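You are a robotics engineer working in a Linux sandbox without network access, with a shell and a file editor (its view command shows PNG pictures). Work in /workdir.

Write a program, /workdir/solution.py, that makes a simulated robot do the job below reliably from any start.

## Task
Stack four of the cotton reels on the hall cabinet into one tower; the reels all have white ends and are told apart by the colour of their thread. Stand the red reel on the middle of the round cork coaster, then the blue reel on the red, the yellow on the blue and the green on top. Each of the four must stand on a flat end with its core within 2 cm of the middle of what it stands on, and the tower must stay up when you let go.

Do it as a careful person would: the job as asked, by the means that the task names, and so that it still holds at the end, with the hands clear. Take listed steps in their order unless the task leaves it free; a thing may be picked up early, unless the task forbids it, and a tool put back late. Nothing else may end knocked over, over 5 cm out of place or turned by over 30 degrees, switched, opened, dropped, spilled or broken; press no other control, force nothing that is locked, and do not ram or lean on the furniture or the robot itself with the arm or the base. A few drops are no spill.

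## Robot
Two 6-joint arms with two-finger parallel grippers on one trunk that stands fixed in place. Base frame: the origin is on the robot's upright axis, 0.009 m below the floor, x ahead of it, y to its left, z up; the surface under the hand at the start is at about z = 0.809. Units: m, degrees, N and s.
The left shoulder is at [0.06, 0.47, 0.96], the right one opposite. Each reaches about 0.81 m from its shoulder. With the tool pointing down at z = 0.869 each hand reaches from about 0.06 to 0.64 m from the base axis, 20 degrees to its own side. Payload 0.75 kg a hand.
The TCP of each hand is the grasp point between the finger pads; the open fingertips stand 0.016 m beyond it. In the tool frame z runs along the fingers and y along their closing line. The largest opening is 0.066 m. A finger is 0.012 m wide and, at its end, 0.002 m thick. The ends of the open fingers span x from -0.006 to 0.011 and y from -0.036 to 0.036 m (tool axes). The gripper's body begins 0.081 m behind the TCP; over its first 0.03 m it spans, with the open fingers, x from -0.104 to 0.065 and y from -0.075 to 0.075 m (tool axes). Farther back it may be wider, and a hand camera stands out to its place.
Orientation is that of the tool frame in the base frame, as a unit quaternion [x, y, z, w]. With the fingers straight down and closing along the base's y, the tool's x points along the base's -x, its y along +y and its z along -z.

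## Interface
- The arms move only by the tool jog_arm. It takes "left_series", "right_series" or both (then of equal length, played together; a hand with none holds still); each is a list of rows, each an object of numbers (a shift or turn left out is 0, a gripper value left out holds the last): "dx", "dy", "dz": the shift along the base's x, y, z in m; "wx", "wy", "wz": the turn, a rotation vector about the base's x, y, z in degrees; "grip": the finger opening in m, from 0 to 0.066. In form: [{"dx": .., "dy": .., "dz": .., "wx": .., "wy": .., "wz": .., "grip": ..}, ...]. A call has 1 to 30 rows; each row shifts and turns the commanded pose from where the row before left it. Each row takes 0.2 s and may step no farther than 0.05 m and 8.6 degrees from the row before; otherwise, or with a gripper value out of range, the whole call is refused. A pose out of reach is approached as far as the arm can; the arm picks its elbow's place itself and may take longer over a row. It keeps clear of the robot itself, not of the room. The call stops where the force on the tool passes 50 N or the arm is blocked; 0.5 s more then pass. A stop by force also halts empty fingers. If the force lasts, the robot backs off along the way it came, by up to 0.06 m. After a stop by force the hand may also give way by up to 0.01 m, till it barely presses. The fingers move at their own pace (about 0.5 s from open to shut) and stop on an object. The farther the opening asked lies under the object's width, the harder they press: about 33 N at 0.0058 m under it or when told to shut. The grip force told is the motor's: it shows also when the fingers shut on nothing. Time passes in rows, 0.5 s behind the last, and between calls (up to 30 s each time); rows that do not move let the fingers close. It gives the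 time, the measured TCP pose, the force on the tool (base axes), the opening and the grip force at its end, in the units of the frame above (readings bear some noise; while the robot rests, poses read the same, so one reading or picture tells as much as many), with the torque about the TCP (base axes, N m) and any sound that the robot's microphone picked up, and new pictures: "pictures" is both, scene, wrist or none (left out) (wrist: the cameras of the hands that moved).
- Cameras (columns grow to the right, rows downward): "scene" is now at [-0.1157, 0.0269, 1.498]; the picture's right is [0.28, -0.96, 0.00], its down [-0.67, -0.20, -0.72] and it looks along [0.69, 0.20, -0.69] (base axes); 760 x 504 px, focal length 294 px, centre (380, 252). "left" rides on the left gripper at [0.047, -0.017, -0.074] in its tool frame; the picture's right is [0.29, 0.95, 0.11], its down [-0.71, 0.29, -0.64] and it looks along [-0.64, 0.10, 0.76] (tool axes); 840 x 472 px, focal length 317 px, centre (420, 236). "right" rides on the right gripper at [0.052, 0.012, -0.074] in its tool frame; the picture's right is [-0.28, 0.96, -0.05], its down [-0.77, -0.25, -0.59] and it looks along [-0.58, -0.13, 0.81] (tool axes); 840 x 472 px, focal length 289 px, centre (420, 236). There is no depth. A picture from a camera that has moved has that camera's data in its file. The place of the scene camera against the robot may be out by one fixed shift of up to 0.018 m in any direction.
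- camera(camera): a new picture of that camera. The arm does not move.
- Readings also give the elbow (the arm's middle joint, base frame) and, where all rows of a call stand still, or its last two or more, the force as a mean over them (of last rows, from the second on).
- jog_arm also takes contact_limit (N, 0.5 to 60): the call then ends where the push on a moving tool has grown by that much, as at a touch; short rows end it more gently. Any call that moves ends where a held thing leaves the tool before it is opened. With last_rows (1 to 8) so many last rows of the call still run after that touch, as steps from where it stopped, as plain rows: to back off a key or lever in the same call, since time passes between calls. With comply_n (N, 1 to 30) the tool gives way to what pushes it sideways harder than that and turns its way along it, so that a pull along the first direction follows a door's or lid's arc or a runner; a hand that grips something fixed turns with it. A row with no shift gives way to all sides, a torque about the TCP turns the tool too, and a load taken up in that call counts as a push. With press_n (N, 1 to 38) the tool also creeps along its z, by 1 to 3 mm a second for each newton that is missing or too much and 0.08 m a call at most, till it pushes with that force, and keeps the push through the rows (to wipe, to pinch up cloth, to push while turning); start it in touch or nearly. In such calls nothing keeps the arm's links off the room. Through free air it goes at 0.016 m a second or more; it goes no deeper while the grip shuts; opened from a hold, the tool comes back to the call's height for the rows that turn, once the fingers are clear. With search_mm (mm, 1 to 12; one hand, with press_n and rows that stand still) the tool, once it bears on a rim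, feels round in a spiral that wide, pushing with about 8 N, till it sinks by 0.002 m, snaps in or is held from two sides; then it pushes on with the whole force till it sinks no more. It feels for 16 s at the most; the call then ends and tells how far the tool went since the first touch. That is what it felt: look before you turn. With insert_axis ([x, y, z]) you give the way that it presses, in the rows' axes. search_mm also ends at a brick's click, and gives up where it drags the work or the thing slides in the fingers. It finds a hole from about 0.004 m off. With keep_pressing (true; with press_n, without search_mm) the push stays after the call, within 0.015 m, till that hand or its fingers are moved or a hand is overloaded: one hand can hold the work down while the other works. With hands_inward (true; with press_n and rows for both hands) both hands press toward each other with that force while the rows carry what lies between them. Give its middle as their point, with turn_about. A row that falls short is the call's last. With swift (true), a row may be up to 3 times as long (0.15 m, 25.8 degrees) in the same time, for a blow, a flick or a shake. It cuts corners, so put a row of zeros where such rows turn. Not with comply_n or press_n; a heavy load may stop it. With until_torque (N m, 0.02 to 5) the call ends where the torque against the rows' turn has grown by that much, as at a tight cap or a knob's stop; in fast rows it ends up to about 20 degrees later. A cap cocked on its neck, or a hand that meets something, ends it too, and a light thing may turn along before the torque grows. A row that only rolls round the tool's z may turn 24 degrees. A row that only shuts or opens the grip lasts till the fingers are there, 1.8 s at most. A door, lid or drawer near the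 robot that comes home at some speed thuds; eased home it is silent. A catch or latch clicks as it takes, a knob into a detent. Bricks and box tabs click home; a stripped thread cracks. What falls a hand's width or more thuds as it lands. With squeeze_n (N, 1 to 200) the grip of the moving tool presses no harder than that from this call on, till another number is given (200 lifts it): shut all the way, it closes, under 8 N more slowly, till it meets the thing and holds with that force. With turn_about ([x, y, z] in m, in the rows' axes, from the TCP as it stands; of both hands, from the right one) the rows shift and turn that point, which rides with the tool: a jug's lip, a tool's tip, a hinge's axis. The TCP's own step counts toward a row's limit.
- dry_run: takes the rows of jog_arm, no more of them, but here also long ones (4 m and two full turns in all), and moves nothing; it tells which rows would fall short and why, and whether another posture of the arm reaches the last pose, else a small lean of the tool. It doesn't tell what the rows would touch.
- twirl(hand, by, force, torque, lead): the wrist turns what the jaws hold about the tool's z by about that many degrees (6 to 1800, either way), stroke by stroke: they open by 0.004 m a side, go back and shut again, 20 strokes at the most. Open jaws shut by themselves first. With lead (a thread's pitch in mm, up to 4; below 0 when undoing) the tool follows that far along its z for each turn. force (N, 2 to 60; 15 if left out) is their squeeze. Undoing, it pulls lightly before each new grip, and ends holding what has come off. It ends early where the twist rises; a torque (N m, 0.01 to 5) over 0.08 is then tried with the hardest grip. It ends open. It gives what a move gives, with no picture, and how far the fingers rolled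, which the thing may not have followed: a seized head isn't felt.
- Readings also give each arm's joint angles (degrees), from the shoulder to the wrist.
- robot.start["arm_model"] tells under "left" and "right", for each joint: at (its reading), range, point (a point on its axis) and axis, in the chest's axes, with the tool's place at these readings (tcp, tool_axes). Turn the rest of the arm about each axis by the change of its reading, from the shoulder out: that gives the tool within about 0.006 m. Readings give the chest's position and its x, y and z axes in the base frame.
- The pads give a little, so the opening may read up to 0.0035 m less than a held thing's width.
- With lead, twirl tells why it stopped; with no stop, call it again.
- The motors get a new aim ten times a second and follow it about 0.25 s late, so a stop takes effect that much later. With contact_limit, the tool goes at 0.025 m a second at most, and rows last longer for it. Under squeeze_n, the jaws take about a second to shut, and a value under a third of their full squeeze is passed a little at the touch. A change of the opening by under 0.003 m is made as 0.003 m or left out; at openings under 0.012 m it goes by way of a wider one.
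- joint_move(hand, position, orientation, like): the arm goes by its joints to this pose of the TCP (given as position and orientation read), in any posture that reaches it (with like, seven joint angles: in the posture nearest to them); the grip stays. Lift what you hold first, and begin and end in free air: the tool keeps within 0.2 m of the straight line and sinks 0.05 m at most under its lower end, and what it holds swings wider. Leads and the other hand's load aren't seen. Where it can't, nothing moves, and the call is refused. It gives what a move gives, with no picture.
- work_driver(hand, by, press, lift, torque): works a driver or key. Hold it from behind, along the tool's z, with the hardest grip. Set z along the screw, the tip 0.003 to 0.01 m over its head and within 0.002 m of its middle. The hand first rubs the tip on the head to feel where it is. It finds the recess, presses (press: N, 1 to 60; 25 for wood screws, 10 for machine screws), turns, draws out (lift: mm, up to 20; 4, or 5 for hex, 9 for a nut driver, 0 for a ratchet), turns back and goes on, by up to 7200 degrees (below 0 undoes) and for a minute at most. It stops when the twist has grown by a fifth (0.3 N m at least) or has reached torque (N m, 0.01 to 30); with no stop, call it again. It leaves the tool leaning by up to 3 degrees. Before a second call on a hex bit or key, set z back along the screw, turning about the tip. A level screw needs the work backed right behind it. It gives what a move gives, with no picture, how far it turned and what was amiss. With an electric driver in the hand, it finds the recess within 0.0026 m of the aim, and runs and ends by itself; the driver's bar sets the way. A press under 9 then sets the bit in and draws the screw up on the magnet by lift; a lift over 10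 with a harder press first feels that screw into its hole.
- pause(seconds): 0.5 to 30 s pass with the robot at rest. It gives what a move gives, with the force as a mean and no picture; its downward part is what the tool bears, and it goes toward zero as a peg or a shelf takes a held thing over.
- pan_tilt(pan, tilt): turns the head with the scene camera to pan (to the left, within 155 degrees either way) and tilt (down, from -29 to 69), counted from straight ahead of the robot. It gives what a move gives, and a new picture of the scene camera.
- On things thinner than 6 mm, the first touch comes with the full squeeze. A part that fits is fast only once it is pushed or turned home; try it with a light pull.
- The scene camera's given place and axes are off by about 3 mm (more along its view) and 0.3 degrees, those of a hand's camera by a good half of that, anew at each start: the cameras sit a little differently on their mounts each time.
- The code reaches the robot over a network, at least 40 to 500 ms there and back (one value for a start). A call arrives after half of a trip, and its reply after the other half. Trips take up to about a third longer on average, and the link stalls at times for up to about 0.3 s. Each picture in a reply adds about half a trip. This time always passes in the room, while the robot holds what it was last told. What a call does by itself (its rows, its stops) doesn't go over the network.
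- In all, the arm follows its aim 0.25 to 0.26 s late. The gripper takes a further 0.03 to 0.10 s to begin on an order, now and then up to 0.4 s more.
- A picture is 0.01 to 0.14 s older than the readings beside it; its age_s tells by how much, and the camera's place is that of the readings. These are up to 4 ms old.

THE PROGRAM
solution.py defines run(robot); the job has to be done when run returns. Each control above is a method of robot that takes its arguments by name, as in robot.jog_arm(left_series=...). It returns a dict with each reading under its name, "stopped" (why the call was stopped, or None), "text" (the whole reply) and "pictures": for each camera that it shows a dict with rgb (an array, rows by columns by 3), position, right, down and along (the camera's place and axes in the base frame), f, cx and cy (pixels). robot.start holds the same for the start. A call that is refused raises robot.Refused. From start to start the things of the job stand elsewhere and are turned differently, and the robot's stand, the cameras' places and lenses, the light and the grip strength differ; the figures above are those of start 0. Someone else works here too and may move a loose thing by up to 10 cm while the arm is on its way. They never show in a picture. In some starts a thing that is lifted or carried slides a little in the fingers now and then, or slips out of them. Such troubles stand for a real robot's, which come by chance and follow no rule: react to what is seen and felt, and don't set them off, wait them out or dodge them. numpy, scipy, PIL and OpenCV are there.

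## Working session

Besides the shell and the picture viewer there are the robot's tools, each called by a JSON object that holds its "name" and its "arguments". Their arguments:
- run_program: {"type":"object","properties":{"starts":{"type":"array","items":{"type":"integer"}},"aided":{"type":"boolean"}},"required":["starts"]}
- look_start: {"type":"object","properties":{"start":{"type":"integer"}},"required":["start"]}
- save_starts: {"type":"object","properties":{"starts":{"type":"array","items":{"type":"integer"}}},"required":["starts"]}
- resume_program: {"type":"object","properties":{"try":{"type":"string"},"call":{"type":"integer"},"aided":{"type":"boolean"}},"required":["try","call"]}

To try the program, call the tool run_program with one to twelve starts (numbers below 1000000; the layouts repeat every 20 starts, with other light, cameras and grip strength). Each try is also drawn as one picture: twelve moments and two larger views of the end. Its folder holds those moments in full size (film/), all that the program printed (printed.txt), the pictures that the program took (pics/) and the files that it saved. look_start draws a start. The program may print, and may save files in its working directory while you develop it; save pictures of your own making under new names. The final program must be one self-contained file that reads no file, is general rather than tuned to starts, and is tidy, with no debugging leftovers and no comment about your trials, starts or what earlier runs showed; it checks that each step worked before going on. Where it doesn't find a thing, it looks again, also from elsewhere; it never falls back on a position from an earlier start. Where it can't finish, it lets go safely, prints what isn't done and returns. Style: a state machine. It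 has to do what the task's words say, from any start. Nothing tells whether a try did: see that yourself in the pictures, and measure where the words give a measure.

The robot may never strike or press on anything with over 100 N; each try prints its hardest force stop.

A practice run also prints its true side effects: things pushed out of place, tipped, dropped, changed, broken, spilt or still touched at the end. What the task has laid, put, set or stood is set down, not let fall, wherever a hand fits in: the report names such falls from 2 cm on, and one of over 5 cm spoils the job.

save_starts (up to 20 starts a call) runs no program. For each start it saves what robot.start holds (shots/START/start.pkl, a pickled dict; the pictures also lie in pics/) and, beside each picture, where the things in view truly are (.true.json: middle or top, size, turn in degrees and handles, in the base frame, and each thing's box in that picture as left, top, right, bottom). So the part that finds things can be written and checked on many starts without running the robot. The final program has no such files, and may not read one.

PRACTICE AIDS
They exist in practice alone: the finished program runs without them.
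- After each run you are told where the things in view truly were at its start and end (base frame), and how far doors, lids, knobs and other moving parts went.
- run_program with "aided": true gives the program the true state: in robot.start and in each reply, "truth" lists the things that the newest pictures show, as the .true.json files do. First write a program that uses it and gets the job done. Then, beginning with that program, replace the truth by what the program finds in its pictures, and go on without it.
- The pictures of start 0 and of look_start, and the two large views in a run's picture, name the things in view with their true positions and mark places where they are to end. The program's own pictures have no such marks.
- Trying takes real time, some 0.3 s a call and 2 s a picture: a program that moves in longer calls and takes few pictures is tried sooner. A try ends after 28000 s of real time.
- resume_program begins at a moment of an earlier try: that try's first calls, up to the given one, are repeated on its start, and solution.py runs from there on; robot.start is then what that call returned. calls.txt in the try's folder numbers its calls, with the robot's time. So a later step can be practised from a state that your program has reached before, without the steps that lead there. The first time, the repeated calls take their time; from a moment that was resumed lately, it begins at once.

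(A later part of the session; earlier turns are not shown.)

```bash
cd /workdir && ls dev runs | head -100 && wc -l dev/p*.py solution.py && cat dev/p0_head.py dev/p1_vision.py
```

```text
dev:
_all.py
build.sh
col.py
e.py
exp1.py
hook.py
joints.py
lib.py
m_scene0.png
m_scene10.png
mkset.py
moves.py
p0_head.py
p1_old.txt
p1_vision.py
p2_arm.py
p3_job.py
play.py
reels_scene.png
set.pkl
slides.py
t_co.py
t_fit.py
t_held.py
t_map.py
t_map2.py
t_ov.py
t_plan.py
t_sup.py
w.png

runs:
002_start0
003_start2
004_start0
004_start1
005_start0
005_start1
005_start2
006_start1
006_start18
007_start1
007_start2
007_start3
007_start4
007_start5
007_start6
008_start10
008_start11
008_start12
008_start13
008_start14
008_start15
008_start16
008_start17
008_start18
008_start7
008_start8
008_start9
009_start12
   116 dev/p0_head.py
   403 dev/p1_vision.py
   326 dev/p2_arm.py
   453 dev/p3_job.py
    34 dev/play.py
  1352 solution.py
  2684 total
"""Stack the red, blue, yellow and green cotton reels on the cork coaster.

The scene camera maps the cabinet top. A planner chooses the hand and a slanted
grasp that is in reach and clear of everything else. At that slant the hand
camera sees both the held reel and what it is to stand on, so grasping and
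setting down are steered by sight. The class Job at the end is the state machine.
"""
from dataclasses import dataclass, replace
from enum import Enum, auto
from itertools import product

import cv2
import numpy as np
from scipy import ndimage
from scipy.spatial import cKDTree
from scipy.spatial.transform import Rotation

ORDER = ("red", "blue", "yellow", "green")
HANDS = ("left", "right")
UP = np.array([0.0, 0.0, 1.0])
RING = np.array([[np.cos(a), np.sin(a), 0] for a in np.radians(range(0, 360, 5))])

# Sizes of the things, m.
REEL_HEIGHT = 0.030
HALF = REEL_HEIGHT / 2
END_RADIUS = 0.0147
END_THICKNESS = 0.003
THREAD_RADIUS = 0.0135
COASTER_RADIUS = 0.05
COASTER_THICKNESS = 0.006
ROUGH_HEIGHT = 0.80     # plane of the scene camera's map; the hand cameras measure the real one

# Colours are log ratios (red against cyan, green against blue), balanced on the wood.
WOOD = np.array([0.30, 0.24])
WOOD_HUE = 38
# Thread: hue and its tolerance in degrees; the saturation where it begins to count, and in full.
THREADS = {"red": (-3, 22, 0.25, 0.9), "blue": (220, 25, 0.2, 0.75),
           "yellow": (56, 11, 0.5, 0.9), "green": (149, 24, 0.2, 0.75)}
# Least scores of a reel's outline: in the scene camera; in a hand camera, fair and beyond doubt.
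FAR_FIT, FAIR_FIT, GOOD_FIT = 0.3, 0.33, 0.55

# Grasping: openings (m), squeeze (N), height of the TCP over a reel's centre (m).
WIDE, NARROW, SQUEEZE, GRASP_RISE = 0.066, 0.046, 20, 0.0115
PITCH_RANGE = (-30, 50)             # slants at which the gripper's body stays off the top
SWIVELS = np.arange(-105, 106, 15)  # turns away from the line from the shoulder
SAFE_LEAN = 27                      # a reel let go at this lean settles on its end
WALL_GAP = 0.01                     # between the cabinet and the wall

# Least forward lean of each upper arm, degrees: a boiler hangs just behind the left shoulder.
ARM_LEAN = {"left": 9, "right": -20}

RANDOM = np.random.default_rng(0)


# ---------------------------------------------------------------- geometry

def norm(v):
    return np.linalg.norm(v, axis=-1)


def unit(v):
    return v / (norm(v)[..., None] + 1e-12)


def flat(v):
    """The horizontal part of a vector."""
    return v * np.array([1.0, 1.0, 0.0])


def angle(a, b):
    return np.degrees(np.arccos(np.clip(unit(a) @ unit(b), -1, 1)))


def corner(a, b, opposite):
    """The angle between two sides of a triangle."""
    return np.degrees(np.arccos(np.clip((a * a + b * b - opposite ** 2) / (2 * a * b), -1, 1)))


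def turn(rotation_vector):
    return Rotation.from_rotvec(rotation_vector, degrees=True).as_matrix()


def turn_between(a, b):
    """The least rotation that takes direction a to direction b."""
    return turn(unit(np.cross(a, b)) * angle(a, b))


def frame_around(direction):
    """Three orthonormal rows, the last of which is the direction."""
    last = unit(direction)
    first = unit(np.cross(last, np.eye(3)[np.argmin(abs(last))]))
    return np.array([first, np.cross(last, first), last])


def level_grid(within, step):
    """Horizontal offsets that fill a square."""
    line = step * np.arange(-round(within / step), round(within / step) + 1)
    return np.stack(np.meshgrid(line, line, [0.0]), -1).reshape(-1, 3)


def ramp(x, zero, one):
    return np.clip((x - zero) / (one - zero), 0, 1)


def maximise(score, start, spread, rounds=12, count=200):
    """Cross-entropy search; score rates a batch of parameter rows."""
    mean, cover = np.array(start, float), np.diag(np.square(spread) + 1e-14)
    for _ in range(rounds):
        steps = RANDOM.standard_normal((count, len(mean))) @ np.linalg.cholesky(cover).T
        steps[0] = 0
        best = steps[np.argsort(-score(mean + steps))[:count // 8]]
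        mean = mean + best.mean(0)
        cover = 0.15 * cover + 0.4 * best.T @ best / len(best) + 0.45 * np.cov(best.T)
    return mean


# ---------------------------------------------------------------- pictures

class View:
    """One picture with its camera, and the maps that are derived from it."""

    def __init__(self, picture, far=False):
        self.far = far
        self.place = np.array(picture["position"], float)
        self.axes = np.array([picture[k] for k in ("right", "down", "along")], float)
        self.f = picture["f"]
        self.middle = np.array([picture["cx"], picture["cy"]]) - 0.5
        self.rgb = cv2.GaussianBlur(np.asarray(picture["rgb"], np.float32), (0, 0),
                                    0.4 if far else 0.7)
        self.light = np.log(self.rgb.mean(2) + 8)
        r, g, b = np.moveaxis(np.log(self.rgb + 8), 2, 0)
        self.colour = np.dstack([r - (g + b) / 2, 0.866 * (g - b)])
        self.colour += WOOD - self.wood_colour()
        self.saturation = norm(self.colour)
        self.hue = np.degrees(np.arctan2(self.colour[..., 1], self.colour[..., 0]))
        self.maps = {}

    def wood_colour(self):
        x, y = np.meshgrid(np.arange(0.22, 0.6, 0.004), np.arange(-0.4, 0.45, 0.004))
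        pixels = self.project(np.stack([x, y, np.full_like(x, ROUGH_HEIGHT)], -1))
        colours = self.sample(self.colour, pixels)[self.sample(self.light, pixels) > 4.0]
        warm = colours[(colours.min(1) > 0) & (norm(colours) < 0.6)]
        return np.median(warm, 0) if len(warm) > 100 else 0.65 * WOOD

    def project(self, points):
        local = (points - self.place) @ self.axes.T
        return self.middle + self.f * local[..., :2] / np.maximum(local[..., 2:], 1e-3)

    def ray(self, pixels):
        """Directions through the pixels, of unit depth."""
        return (pixels - self.middle) / self.f @ self.axes[:2] + self.axes[2]

    def on_plane(self, pixels, height):
        rays = self.ray(pixels)
        return self.place + rays * (height - self.place[2]) / np.minimum(rays[..., 2:], -1e-3)

    def scale(self, point):
        """Pixels per metre at a point."""
        return self.f / max((point - self.place) @ self.axes[2], 0.03)

    def visible(self, hidden_by=None):
        """A mask of the picture without its border and without a reel in the foreground."""
        mask = np.zeros_like(self.light)
        mask[4:-4, 4:-4] = 1
        if hidden_by is not None:
            corners = self.project(hidden_by.points(0.0005)).round().astype(np.int32)
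            cv2.fillConvexPoly(mask, cv2.convexHull(corners), 0)
        return mask

    @staticmethod
    def sample(image, pixels):
        """The image's values at a two-dimensional array of pixels; zero outside."""
        return cv2.remap(image, np.clip(pixels, -9, 9999).astype(np.float32), None,
                         cv2.INTER_LINEAR)

    def cached(self, key, make):
        if key not in self.maps:
            self.maps[key] = make().astype(np.float32)
        return self.maps[key]

    def darkness(self):
        """How much darker than its surroundings each pixel is."""
        return self.cached("dark", lambda: np.log(
            cv2.medianBlur(self.rgb.mean(2).astype(np.uint8), 25) + 8.0) - self.light)

    def likeness(self, colour):
        """How much each pixel looks like a thread, a white end, cork or wood: 0 to 1."""
        def near_hue(hue, width):
            return ramp(abs((self.hue - hue + 180) % 360 - 180), 1.3 * width, 0.8 * width)

        def make():
            if colour == "white":
                lit = ramp(self.darkness(), 0.3, 0.05) if self.far else ramp(self.light, 3.1, 3.6)
                return ramp(self.saturation, 0.33, 0.15) * lit
            if colour == "wood":
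                return near_hue(WOOD_HUE, 18) * ramp(self.saturation, 0.12, 0.24)
            if colour == "cork":    # not capped at 1: wood in the shade is warm too
                warmth = self.saturation * (1 + 8 / (self.rgb.mean(2) + 4)) - 1.05 * norm(WOOD)
                return near_hue(WOOD_HUE, 16) * np.maximum(warmth, 0) / 0.2
            hue, width, pale, full = THREADS[colour]
            if self.far:    # small patches are washed out, but stand out by being dark
                return (near_hue(hue, max(width, 22)) * ramp(self.saturation, 0.17, 0.4)
                        * ramp(self.darkness(), 0.1, 0.35))
            lit = ramp(self.rgb.max(2), 12, 40) if colour == "blue" else 1   # not the fingers
            return near_hue(hue, width) * ramp(self.saturation, pale, full) * lit
        return self.cached(colour, make)

    def slope(self, colour, blur):
        """Gradient of a likeness, scaled so that a clean border gives 1."""
        def make():
            rows, columns = np.gradient(cv2.GaussianBlur(self.likeness(colour), (0, 0), blur))
            return np.dstack([columns, rows]) * 2.5 * np.hypot(blur, 0.8)
        return self.cached((colour, blur), make)

    def contrast(self, pixels, normals):
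        """Strength of the picture's edges across the normals, whatever their colours."""
        def make():
            v, u = np.gradient(8 * np.sqrt(self.rgb + 8), axis=(0, 1))
            return np.dstack([(u * u).mean(2), (u * v).mean(2), (v * v).mean(2)])
        uu, uv, vv = np.moveaxis(self.sample(self.cached("edges", make), pixels), -1, 0)
        u, v = normals[..., 0], normals[..., 1]
        return 0.5 * np.log1p(abs(uu * u * u + 2 * uv * u * v + vv * v * v))

    def patches(self, colour, least):
        """Middle and area of each patch of a thread's colour, largest first."""
        mask = (self.likeness(colour) > 0.5).astype(np.uint8)
        if not self.far:
            mask = cv2.morphologyEx(mask, cv2.MORPH_OPEN, np.ones((3, 3), np.uint8))
        _, _, stats, middles = cv2.connectedComponentsWithStats(mask)
        found = [(m, s[cv2.CC_STAT_AREA]) for m, s in zip(middles[1:], stats[1:])]
        return sorted((p for p in found if p[1] >= least), key=lambda p: -p[1])


# ---------------------------------------------------------------- reels in a picture

@dataclass
class Reel:
    colour: str
    centre: np.ndarray
    axis: np.ndarray
    score: float = 0.0      # how well the colours along its outline agree
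    sharpness: float = 0.0  # how closely its outline follows the edges

    @property
    def upright(self):
        return abs(self.axis[2]) > 0.75

    def points(self, grow=0.0):
        """Points round the ends and the waist."""
        around, height = np.meshgrid(np.radians(np.arange(0, 360, 22.5)), [-1, 0, 1])
        radius = END_RADIUS + grow
        local = np.stack([radius * np.cos(around), radius * np.sin(around),
                          (HALF + grow) * height], -1)
        return self.centre + local.reshape(-1, 3) @ frame_around(self.axis)

    def moved(self, shift, rotation=np.eye(3)):
        """This reel turned about the origin, then shifted."""
        return replace(self, centre=rotation @ self.centre + shift, axis=rotation @ self.axis)


# The stretches of a reel's outline: the thread's borders with the two ends, the
# thread's sides, and the rims of the near and the far end against the background.
BORDERS, SIDES, RIM, FAR_RIM = slice(0, 28), slice(28, 40), slice(40, 64), slice(64, 78)


def outline(view, centres, axes):
    """Pixels and inward normals along the outlines of a batch of reels."""
    sight = view.place - centres
    along = (sight * axes).sum(-1, keepdims=True)
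    across = sight - along * axes
    axes = np.where(along < 0, -axes, axes)
    front = unit(across)
    side = np.cross(axes, front)
    limb = np.arccos(np.minimum(THREAD_RADIUS / (norm(across) + 1e-9), 1))[:, None]
    inner = HALF - END_THICKNESS
    heights = np.linspace(-0.9 * inner, 0.4 * inner, 7)

    def arc(first, last, count=15):
        return np.radians(np.linspace(first, last, count))[None]

    pixels, normals = [], []
    for radius, around, height in ((END_RADIUS, arc(55, -55), inner),
                                   (THREAD_RADIUS, arc(-70, 70), -inner),
                                   (THREAD_RADIUS, limb, heights),
                                   (THREAD_RADIUS, -limb, heights[::-1]),
                                   (END_RADIUS, arc(66, 90, 4), inner),
                                   (END_RADIUS, arc(-90, -66, 4), inner),
                                   (END_RADIUS, limb, np.linspace(inner, HALF, 3)),
                                   (END_RADIUS, -limb, np.linspace(HALF, inner, 3)),
                                   (END_RADIUS, arc(90, 270), HALF),
                                   (END_RADIUS, arc(-80, -40, 5), -HALF),
                                   (END_RADIUS, arc(40, 80, 5), -HALF),
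                                   (END_RADIUS, limb, np.linspace(-HALF, -inner, 4)),
                                   (END_RADIUS, -limb, np.linspace(-inner, -HALF, 4))):
        line = view.project(centres[:, None] + np.reshape(height, (1, -1, 1)) * axes[:, None]
                            + radius * np.cos(around)[..., None] * front[:, None]
                            + radius * np.sin(around)[..., None] * side[:, None])
        pixels.append((line[:, 1:] + line[:, :-1]) / 2)
        normals.append(unit(np.diff(line, axis=1))[..., ::-1] * [1, -1])
    return np.concatenate(pixels, 1), np.concatenate(normals, 1)


def agreement(view, colour, pixels, normals, blur):
    """How well the colours change across each outline point as a reel's would: up to 1."""
    thread = (view.sample(view.slope(colour, blur), pixels) * normals).sum(-1)
    white = (view.sample(view.slope("white", blur), pixels) * normals).sum(-1)
    fits = 0.65 * thread - 0.35 * white
    fits[:, SIDES] = thread[:, SIDES]
    fits[:, RIM.start:] = white[:, RIM.start:]
    return fits


def fit_reel(view, guess, slack, lean, hidden_by=None, known=np.zeros(3)):
    """Fit a reel's outline to a close picture, within about slack (m) and lean (degrees).

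    Along the direction `known`, the guess is better than the picture and is kept.
    """
    shifts = frame_around(known if known.any() else guess.centre - view.place)
    leans = frame_around(guess.axis)[:2]
    lean = np.radians(lean)
    scale = view.scale(guess.centre)
    depth = 0 if known.any() else norm(guess.centre - view.place) / REEL_HEIGHT
    doubt = np.array([2 * slack, 2 * slack, 2 * slack, lean, lean])
    visible = view.visible(hidden_by)

    def pose(x):
        return guess.centre + x[:, :3] @ shifts, unit(guess.axis + x[:, 3:] @ leans)

    def score(x, blur, sharp):
        pixels, normals = outline(view, *pose(x))
        fits = agreement(view, guess.colour, pixels, normals, blur) * view.sample(visible, pixels)
        if sharp is not None:
            fits[:, SIDES] *= 0.3     # sheen and shade falsify the colour there
            fits = 0.6 * sharp * (fits + view.contrast(pixels, normals))
        return fits.mean(1) - 0.01 * np.square(x / doubt).sum(1)

    def refine(x, reach, sharp=None):
        blur, sway = max(1.0, round(0.6 * reach * scale)), min(lean, 40 * reach)
        spread = [reach, reach, min(reach, 0.003) * depth, sway, sway]
        return maximise(lambda rows: score(rows, blur, sharp), x, spread)

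    x = refine(refine(np.zeros(5), slack), 0.0016)
    x = refine(x, 0.0007, view.sample(visible, outline(view, *pose(x[None]))[0]))
    centres, axes = pose(x[None])
    pixels, normals = outline(view, centres, axes)
    weights = view.sample(visible, pixels)
    fits = agreement(view, guess.colour, pixels, normals, max(1.0, round(0.0006 * scale)))
    sharpness = np.mean(weights * (fits + view.contrast(pixels, normals)))
    weights[:, RIM.start:] *= 0.4
    return Reel(guess.colour, centres[0], axes[0], (fits * weights).sum() / max(weights.sum(), 24),
                sharpness)


def track_held_reel(view, last, hinge):
    """Fit a reel that may have slid between the fingers, or swung about their closing line."""
    still = fit_reel(view, last, 0.002, 1.5, known=last.centre - view.place)
    if (norm(still.centre - last.centre) < 0.001 and angle(still.axis, last.axis) < 1.5
            and still.sharpness > 0.9 * last.sharpness):
        return still
    tries = [fit_reel(view, Reel(last.colour, still.centre, turn(hinge * swing) @ last.axis), 0.006, 4)
             for swing in range(-40, 41, 10)]
    best = fit_reel(view, max(tries, key=lambda reel: reel.sharpness), 0.002, 2)
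    return max(tries + [best, still], key=lambda reel: reel.sharpness + 0.04 * (reel is still))


def search_reel(view, expected, within, hidden_by=None):
    """Find a reel, standing or lying, in a close picture near where it is expected."""
    attitudes = [(expected.axis, 6), (UP, 6)] + [(axis, 15) for axis in RING[:len(RING) // 2:6]]
    best = None
    for middle, area in view.patches(expected.colour, 40)[:8]:
        centre = view.on_plane(middle, expected.centre[2])
        share = area / (2 * THREAD_RADIUS * view.scale(centre)) ** 2
        if norm(centre - expected.centre) > within + 0.03 or not 0.08 < share < 4:
            continue
        for axis, lean in attitudes:
            thread = outline(view, centre[None], axis[None])[0][0, :RIM.start].mean(0)
            reel = Reel(expected.colour, view.on_plane(2 * middle - thread, centre[2]), axis)
            for slack in (0.008, 0.003):
                reel = fit_reel(view, reel, slack, lean, hidden_by)
            near = norm(reel.centre - expected.centre) < within
            if near and reel.score > (best.score if best else FAIR_FIT):
                best = reel
                if best.score > GOOD_FIT:
                    return best
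    return best


def match_far_reel(view, colour, centre, axes, within=0.012, rim=True):
    """The best match of a reel in a distant picture, on a level grid about a centre."""
    centres = centre + level_grid(within, 0.0015)
    best = None
    for axis in axes:
        pixels, normals = outline(view, centres, np.tile(axis, (len(centres), 1)))
        scores = agreement(view, colour, pixels, normals, 0.9)[:, :RIM.stop if rim else RIM.start]
        scores = scores.mean(1)
        if best is None or scores.max() > best.score:
            best = Reel(colour, centres[scores.argmax()], axis, scores.max())
    return best


# ---------------------------------------------------------------- the coaster in a picture

def find_coaster(view, centres, hidden_by=None):
    """The middle of the coaster's top face, sought about these level points; or None."""
    visible = view.visible(hidden_by) * (view.light > 3.4)
    visible = cv2.erode(cv2.dilate(visible, np.ones((5, 5))), np.ones((7, 7)))

    def rate(fits, weights):
        return (fits * weights).sum(1) / np.maximum(weights.sum(1), 0.4 * weights.shape[1])

    inside, outside = (view.project(centres[:, None] + share * COASTER_RADIUS * RING[::2])
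                       for share in (0.88, 1.14))
    steps = view.sample(view.likeness("cork"), inside) - view.sample(view.likeness("cork"), outside)
    guess = centres[rate(np.tanh(steps),
                         view.sample(visible, inside) * view.sample(visible, outside)).argmax()]

    def rim(x):
        """The outline runs round the top face behind, and round the foot in front."""
        front = (view.place - guess) @ RING.T > COASTER_RADIUS
        points = (guess + flat(x)[:, None] + (COASTER_RADIUS + x[:, 2:, None]) * RING
                  - COASTER_THICKNESS * front[:, None] * UP)
        pixels = view.project(points)
        ahead = view.project(points + 0.001 * np.cross(UP, RING))
        return pixels, unit(ahead - pixels)[..., ::-1] * [1, -1]

    def score(x, reach, weights, sharp=0.0):
        """x holds the shifts along the top and a change of the radius."""
        pixels, normals = rim(x)
        slope = view.slope("cork", max(1.0, round(0.5 * reach * view.scale(guess))))
        fits = np.tanh((view.sample(slope, pixels) * normals).sum(-1))
        return (rate(fits + sharp * view.contrast(pixels, normals), weights)
                - 0.01 * np.square(x[:, 2] / 0.001))

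    x = np.zeros(3)
    for reach, sharp in ((0.005, 0.0), (0.002, 0.3)):
        weights = view.sample(visible, rim(x[None])[0])
        x = maximise(lambda rows: score(rows, reach, weights, sharp), x, [reach, reach, 0.001])
    return guess + flat(x) if score(x[None], 0.002, weights)[0] > 0.36 else None


# ---------------------------------------------------------------- the map of the cabinet top

class Map:
    """What the scene camera shows of the cabinet top, laid out at ROUGH_HEIGHT."""

    MIDDLE = np.array([0.4, 0.0, ROUGH_HEIGHT])

    def __init__(self, view):
        self.view = view
        self.find_edges(view)
        places = self.MIDDLE + COASTER_THICKNESS * UP + level_grid(0.3, 0.005)
        self.find_tower(view, find_coaster(view, places[self.on_top(places, 0.03)]))
        self.candidates = {c: self.find_loose(view, c) for c in ORDER[len(self.tower):]}
        self.find_clutter(view)

    def find_edges(self, view):
        """The back edge, along which the wall runs, and the front edge."""
        depths, lengths = np.arange(0.15, 0.8, 0.002), np.arange(-0.35, 0.4, 0.01)

        def profile(image, normal):
            points = depths[:, None, None] * normal + lengths[:, None] * np.cross(UP, normal)
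            return view.sample(image, view.project(points + ROUGH_HEIGHT * UP))

        normals = [turn(UP * yaw)[:, 0] for yaw in np.arange(-15, 15.1, 0.5)]
        drops = np.array([-ndimage.gaussian_filter1d(
            profile(view.likeness("wood"), n).mean(1), 1.5, order=1) for n in normals])
        best, at = np.unravel_index((drops * (depths > 0.4)).argmax(), drops.shape)
        self.to_wall, self.back = normals[best], depths[at]
        rise = np.median(ndimage.gaussian_filter1d(
            profile(view.light, self.to_wall), 1.5, axis=0, order=1), axis=1)
        steps = depths[(rise > 0.03) & (depths < self.back - 0.2)]
        self.front = steps.max() if len(steps) else self.back - 0.3

    def on_top(self, points, margin=0.0):
        depth = points @ self.to_wall
        return (depth > self.front + margin) & (depth < self.back - margin)

    def find_tower(self, view, coaster):
        """The reels that stand on the coaster in the right order."""
        self.coaster, self.tower = coaster, []
        if self.coaster is None:
            return
        centre = self.coaster + HALF * UP
        for colour in ORDER:
            reel = match_far_reel(view, colour, centre, [UP], 0.015, rim=False)
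            if reel.score < FAR_FIT or norm(reel.centre - centre) > 0.016:
                break
            self.tower.append(reel)
            centre = reel.centre + REEL_HEIGHT * UP

    def find_loose(self, view, colour):
        """The places where a loose reel of this colour may be, best first."""
        lying = RING[:len(RING) // 2:3]
        found = []
        for middle, area in view.patches(colour, 8):
            centre = view.on_plane(middle, ROUGH_HEIGHT + HALF)
            if self.coaster is not None and norm(flat(centre - self.coaster)) < COASTER_RADIUS:
                centre = view.on_plane(middle, self.coaster[2] + HALF)
            if (self.on_top(centre, -0.015) and abs(centre[1]) < 0.6
                    and area < 1.5 * (REEL_HEIGHT * view.scale(centre)) ** 2):
                standing = match_far_reel(view, colour, centre, [UP], 0.018)
                fallen = match_far_reel(view, colour, centre, lying, 0.009)
                found.append(standing if standing.score > 0.85 * fallen.score else fallen)
        return sorted((r for r in found if r.score > FAR_FIT), key=lambda r: -r.score)

    def find_clutter(self, view):
        """Ground points of whatever is neither wood nor cork."""
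        points = (self.MIDDLE + level_grid(0.54, 0.006)).reshape(181, 181, 3)
        other = view.sample(view.likeness("wood"), view.project(points)) < 0.3
        self.clutter = points[ndimage.binary_opening(other & self.on_top(points, 0.008),
                                                     np.ones((2, 2)))]

    def clutter_without(self, reels):
        """The clutter that is not accounted for by these reels."""
        free = np.prod([self.view.visible(reel) for reel in reels], axis=0)
        free = cv2.erode(free, np.ones((7, 7)))
        return self.clutter[self.view.sample(free, self.view.project(self.clutter)[None])[0] > 0.5]
```

```bash
cd /workdir && cat dev/p2_arm.py
```

```text
# ---------------------------------------------------------------- the arms

class Setback(Exception):
    """A step did not work; the state machine recovers from it."""


def tool_axes(yaw, pitch):
    """Tool axes (columns) for fingers that slant by pitch from the vertical towards yaw."""
    return turn(UP * yaw) @ turn([0, -pitch, 0]) @ np.diag([-1.0, 1.0, -1.0])


class Arm:
    """One arm. Its readings are corrected by the tilt that its camera has measured."""

    RISING_LEAD = 0.036     # how far the command runs ahead of a rising hand, per metre of reach

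    def __init__(self, robot, side):
        self.robot, self.side = robot, side
        model = robot.start["arm_model"][side]
        shoulder, elbow, wrist = (np.array(model["point"][i]) for i in (1, 3, 5))
        self.upper, self.fore = norm(elbow - shoulder), norm(wrist - elbow)
        self.hand = norm(np.array(model["tcp"]) - wrist)
        self.shoulder = shoulder + robot.start["chest position"]
        self.tilt = np.eye(3)
        self.offset = np.zeros(3)   # from the map to this arm's readings
        self.calibrated = False
        self.lead = 0.0             # commanded height above the reached one
        self.view = None
        self.read(robot.start)
        self.camera = self.to_tool(self.view.place)
        self.camera_body = self.to_tool(self.view.place - 0.01 * self.view.axes[2])

    def read(self, reply):
        self.position = np.array(reply[f"{self.side}_position"], float)
        self.axes = self.tilt @ Rotation.from_quat(reply[f"{self.side}_orientation"]).as_matrix()
        self.opening = reply[f"{self.side}_gripper_width"]
        if self.side in (reply.get("pictures") or {}):
            self.view = View(reply["pictures"][self.side])
            self.tilt_view(self.tilt)

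    def tilt_view(self, rotation):
        self.view.place = self.position + rotation @ (self.view.place - self.position)
        self.view.axes = self.view.axes @ rotation.T

    def level_on(self, reel):
        """Take a standing reel as a plumb line; gives the reel in the corrected frame."""
        if angle(reel.axis, UP) > 9:
            return reel
        rotation = turn_between(reel.axis, UP)
        self.tilt, self.axes = rotation @ self.tilt, rotation @ self.axes
        self.tilt_view(rotation)
        return reel.moved(-self.position).moved(self.position, rotation)

    def to_tool(self, point):
        return (point - self.position) @ self.axes

    def heading(self, point):
        return np.degrees(np.arctan2(*(point - self.shoulder)[1::-1]))

    def run(self, rows, look=False, **options):
        reply = self.robot.jog_arm(**{f"{self.side}_series": rows},
                                   pictures="wrist" if look else "none", **options)
        aimed = self.position[2] + self.lead + sum(row.get("dz", 0) for row in rows)
        self.read(reply)
        self.lead = float(np.clip(aimed - self.position[2], -0.02, 0.03))
        if reply["stopped"]:
            self.lead = 0.0
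            raise Setback(f"the {self.side} arm was stopped: {reply['stopped']}")

    def look(self):
        self.run([{"dx": 0.0}], look=True)

    def nudge(self, shift, axes=None, speed=0.03, look=False, lead=None):
        """Shift the command, turn the tool to the given axes, and let the arm settle.

        First the command swings about the shoulder to the given lead. That takes up
        the joint's play, and the hand stays where it is.
        """
        spin = np.zeros(3)
        if axes is not None:
            spin = Rotation.from_matrix(axes @ self.axes.T).as_rotvec(degrees=True)
        count = int(np.clip(np.ceil(max(norm(shift) / (0.2 * speed), norm(spin) / 5)), 1, 26))
        shares = np.linspace(0, 1, count + 1)[:, None]
        out = np.array([self.elbow_room(self.position + s * shift, turn(s * spin) @ self.axes)
                        for s in shares])
        bulge = np.maximum(norm(out) - np.linspace(norm(out[0]), norm(out[-1]), count + 1), 0)
        path = shares * shift + bulge[:, None] * unit(out)
        steps = [np.r_[step, spin / count] for step in np.diff(path, axis=0)]
        if lead is None:
            lead = min(self.lead, 0.003) if shift[2] < 0 else self.lead
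        if lead != self.lead:
            reach = self.position - self.shoulder
            swing = np.cross(flat(reach), UP) * (lead - self.lead) / norm(flat(reach)) ** 2
            steps.insert(0, np.r_[np.cross(swing, reach), np.degrees(swing)])
        rows = [dict(zip(("dx", "dy", "dz", "wx", "wy", "wz"), s.tolist())) for s in steps]
        self.run(rows + [{"dx": 0.0}] * (3 if look else 1), look)

    def go(self, position, axes=None, speed=0.12, look=False):
        """Move to a place, with the lead that suits the way the shoulder will turn."""
        final = self.axes if axes is None else axes
        position = position + self.elbow_room(position, final)
        if self.elevation(position, final) > self.elevation(self.position, self.axes) + 0.5:
            lead = max(self.lead, self.RISING_LEAD * norm(flat(self.position - self.shoulder)))
        else:
            lead = min(self.lead, 0.0)
        self.nudge(position - self.position, axes, speed, look, lead)

    def rise_to(self, height, look=False):
        if height > self.position[2] + 0.005 or look:
            self.go(flat(self.position) + UP * max(height, self.position[2]), speed=0.09, look=look)

    def grip(self, opening):
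        self.run([{"grip": float(opening)}, {"dx": 0.0}, {"dx": 0.0}], squeeze_n=SQUEEZE)

    def park(self, aside=0.73):
        """Draw the hand aside, out of the scene camera's way."""
        place = np.array([0.3, aside * self.shoulder[1], ROUGH_HEIGHT + 0.23])
        axes = tool_axes(self.heading(place), 0)
        place += self.elbow_room(place, axes)
        if norm(place - self.position) > 0.035:
            self.rise_to(ROUGH_HEIGHT + 0.2)
            self.go(place, axes, speed=0.17)

    def wrist(self, position, axes):
        """The wrist as seen from the shoulder."""
        return position - self.hand * axes[:, 2] - self.shoulder

    def elevation(self, position, axes):
        """The angle of the upper arm from straight down."""
        wrist = self.wrist(position, axes)
        return angle(wrist, -UP) + corner(self.upper, norm(wrist), self.fore)

    def elbow_room(self, position, axes):
        """The outward shift that a pose needs for the upper arm to keep its least lean."""
        wrist = self.wrist(position, axes)
        lean = np.radians(ARM_LEAN[self.side])
        drop = min(abs(self.upper * np.cos(lean) - wrist[2]), self.fore)
        least = self.upper * np.sin(lean) + np.sqrt(self.fore ** 2 - drop ** 2)
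        return unit(flat(wrist)) * max(least - norm(flat(wrist)), 0)

    def strain(self, position, axes):
        """A cost for stretching the arm or twisting its wrist; infinite out of reach."""
        fingers, wrist = axes[:, 2], self.wrist(position, axes)
        spare = self.upper + self.fore - norm(wrist)
        if spare < 0.012 or norm(flat(wrist)) < 0.12 or self.elbow_room(position, axes).any():
            return np.inf
        elbow_axis = unit(np.cross(UP, wrist))
        forearm = turn(elbow_axis * corner(self.fore, norm(wrist), self.upper)) @ unit(wrist)
        wrist_axis = np.cross(forearm, fingers)
        bend, roll = angle(forearm, fingers), angle(wrist_axis, elbow_axis)
        if bend > 118 or roll > 140 or angle(wrist_axis, axes[:, 1]) > 150:
            return np.inf
        return 3 * ramp(spare, 0.045, 0.012) ** 2 + 2 * ramp(bend, 16, 0) + ramp(roll, 70, 140)

    def boxes(self, opening):
        """The gripper as boxes in the tool frame: lower and upper corners."""
        inner = opening / 2
        boxes = [((-0.022, -0.076, -0.108), (0.022, 0.076, -0.079)),
                 ((-0.036, -0.03, -0.24), (0.036, 0.03, -0.1)),
                 ((-0.105, -0.024, -0.135), (-0.03, 0.024, -0.082)),
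                 (self.camera_body - 0.011, self.camera_body + 0.011)]
        for x0, x1, thick, z0, z1 in ((-0.006, 0.007, 0.003, 0.008, 0.016),
                                      (-0.008, 0.014, 0.007, -0.004, 0.008),
                                      (-0.011, 0.022, 0.013, -0.02, -0.004),
                                      (-0.014, 0.031, 0.02, -0.036, -0.02),
                                      (-0.019, 0.036, 0.028, -0.08, -0.036)):
            boxes += [((x0, inner, z0), (x1, inner + thick, z1)),
                      ((x0, -inner - thick, z0), (x1, -inner, z1))]
        return np.array(boxes)


# ---------------------------------------------------------------- planning

@dataclass
class Pose:
    """A tool pose on the map, with the opening of the fingers there and its cost."""
    position: np.ndarray
    axes: np.ndarray
    opening: float
    cost: float


@dataclass
class Plan:
    arm: Arm
    grasp: Pose
    goal: np.ndarray    # the point on the map on which the reel is to rest
    to_tower: bool
    stand: bool = True  # False: a lying reel is only moved to where there is room


def best_of(poses):
    return min((p for p in poses if np.isfinite(p.cost)), key=lambda p: p.cost, default=None)


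class Planner:
    """Chooses how to move one reel among the other things on the map."""

    CORNERS = np.array(list(product((0, 1), repeat=3)))

    def __init__(self, chart, reel, others, stacked):
        self.map, self.reel, self.stacked = chart, reel, stacked
        self.others = others
        ground = chart.clutter_without([reel] + others)
        self.ground = ground
        self.solid = np.concatenate([ground + UP * h for h in (0.01, 0.022, 0.033)]
                                    + [r.points() for r in others])
        self.maybe = np.concatenate([ground[::3] + UP * h for h in (0.06, 0.09, 0.12)])

    def tower_top(self):
        if self.stacked:
            return self.map.tower[self.stacked - 1].centre + HALF * UP
        return self.map.coaster

    @staticmethod
    def distance(points, position, axes, boxes):
        local = (points[norm(points - position) < 0.2] - position) @ axes
        outside = np.maximum(boxes[:, None, 0] - local, local - boxes[:, None, 1])
        return norm(np.maximum(outside, 0)).min(initial=1.0)

    def rate(self, arm, position, axes, opening):
        """Cost a pose, together with the way to it along the fingers."""
        way = [position - axes[:, 2] * back for back in (0, 0.025, 0.05, 0.1)]
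        cost = max(arm.strain(p + arm.offset, axes) for p in (way[0], way[3], way[0] + 0.05 * UP))
        if np.isfinite(cost):
            boxes = arm.boxes(opening)
            corners = position + boxes[:, self.CORNERS, range(3)].reshape(-1, 3) @ axes.T
            room = min(self.map.back + WALL_GAP - (corners @ self.map.to_wall).max(),
                       *(self.distance(self.solid, p, axes, boxes) for p in way))
            cost += 8 * ramp(room, 0.025, 0) ** 2 if room > 0.003 else np.inf
            cost += 0.5 * ramp(self.distance(self.maybe, position, axes, boxes), 0.02, 0)
            swivel = angle(axes[:, 1], tool_axes(arm.heading(position), 0)[:, 1])
            slant = angle(axes[:, 2], -UP)
            cost += (swivel / 50) ** 2 + ((slant - 25) / 15) ** 2 + 1.5 * (opening < WIDE)
        return Pose(position, axes, opening, cost)

    def grasp(self, arm, pitch, yaws):
        """The best grasp with this pitch, or None."""
        poses = []
        for yaw, opening in product(yaws, (WIDE, NARROW)):
            axes = tool_axes(yaw, pitch)
            poses.append(self.rate(arm, grasp_point(self.reel, axes), axes, opening))
        return best_of(poses)

    def release(self, arm, centre, up, goal, lean=0.0):
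        """The best pose to set a held reel (centre and up in the tool frame) on a goal."""
        poses = []
        for x, _, z in (up, -up):
            level = np.degrees(np.arctan2(-x, -z))
            pitch = np.clip(level, *PITCH_RANGE)
            if abs(pitch - level) > lean + 0.1:
                continue
            for swivel, opening in product(SWIVELS, (WIDE, NARROW)):
                axes = tool_axes(arm.heading(goal) + swivel, pitch)
                position = goal + UP * depth_below(axes @ up) - axes @ centre
                poses.append(self.rate(arm, position, axes, opening))
                poses[-1].cost += (abs(pitch - level) / 12) ** 2
        return best_of(poses)

    def transfer(self, arms, goal, to_tower, stand=True):
        """The cheapest plan that brings the reel to a goal, or None."""
        options = []
        along = np.degrees(np.arctan2(self.reel.axis[1], self.reel.axis[0]))
        for arm in arms:
            if self.reel.upright:
                pitches, yaws = range(15, 51, 5), arm.heading(self.reel.centre) + SWIVELS
            elif stand:
                pitches, yaws = (-30, -22, -14, 42, 50), along + np.array([0, 180])
            else:
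                pitches, yaws = (0, 15, 30, 45), along + np.array([0, 90, 180, 270])
            for pitch in pitches:
                grasp = self.grasp(arm, pitch, yaws)
                if grasp is None:
                    continue
                up = self.reel.axis if stand and not self.reel.upright else UP
                release = self.release(arm, (self.reel.centre - grasp.position) @ grasp.axes,
                                       up @ grasp.axes, goal, 0 if to_tower else SAFE_LEAN)
                if release is not None:
                    options.append((grasp.cost + release.cost,
                                    Plan(arm, grasp, goal, to_tower, stand)))
        return min(options, key=lambda o: o[0])[1] if options else None

    def free_spots(self, near):
        """Roomy places on the bare top, best first."""
        spots = Map.MIDDLE + level_grid(0.24, 0.02)
        spots = spots[self.map.on_top(spots, 0.06)
                      & (norm(flat(spots - self.map.coaster)) > COASTER_RADIUS + 0.035)]
        room = cKDTree(self.solid[:, :2]).query(spots[:, :2])[0]
        wall = self.map.back - spots @ self.map.to_wall
        merit = np.minimum(room, 0.12) + np.minimum(wall, 0.16) - 0.3 * norm(flat(spots - near))
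        chosen = []
        for i in np.argsort(-merit):
            if room[i] > 0.04 and all(norm(spots[i] - other) > 0.05 for other in chosen):
                chosen.append(spots[i])
        return chosen[:6]

    def plan(self, arms, to_tower):
        """Straight to the tower if that can be done, else to a free spot on the way there."""
        if to_tower and self.reel.upright:
            plan = self.transfer(arms, self.tower_top(), True)
            if plan:
                return plan
        spots = self.free_spots(Map.MIDDLE if self.reel.upright else self.reel.centre)
        for stand, spot in product((True, False), spots):
            plan = self.transfer(arms, spot, False, stand)
            if plan:
                return plan
        return None

    def travel_height(self, start, end):
        """A height of the TCP at which hand and load clear all that stands near a path."""
        path = np.linspace(start[:2], end[:2], 20)
        near = cKDTree(path).query(self.solid[:, :2])[0] < 0.13
        return self.solid[near, 2].max(initial=ROUGH_HEIGHT + COASTER_THICKNESS) + 0.055


def grasp_point(reel, axes):
    """Where the TCP goes: high enough for the fingertips to stay off the ground."""
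    return reel.centre + GRASP_RISE * (UP if reel.upright else axes[:, 2] / axes[2, 2])


def depth_below(axis):
    """How far a reel with this axis reaches below its centre."""
    return HALF * abs(axis[2]) + END_RADIUS * norm(axis[:2])
```

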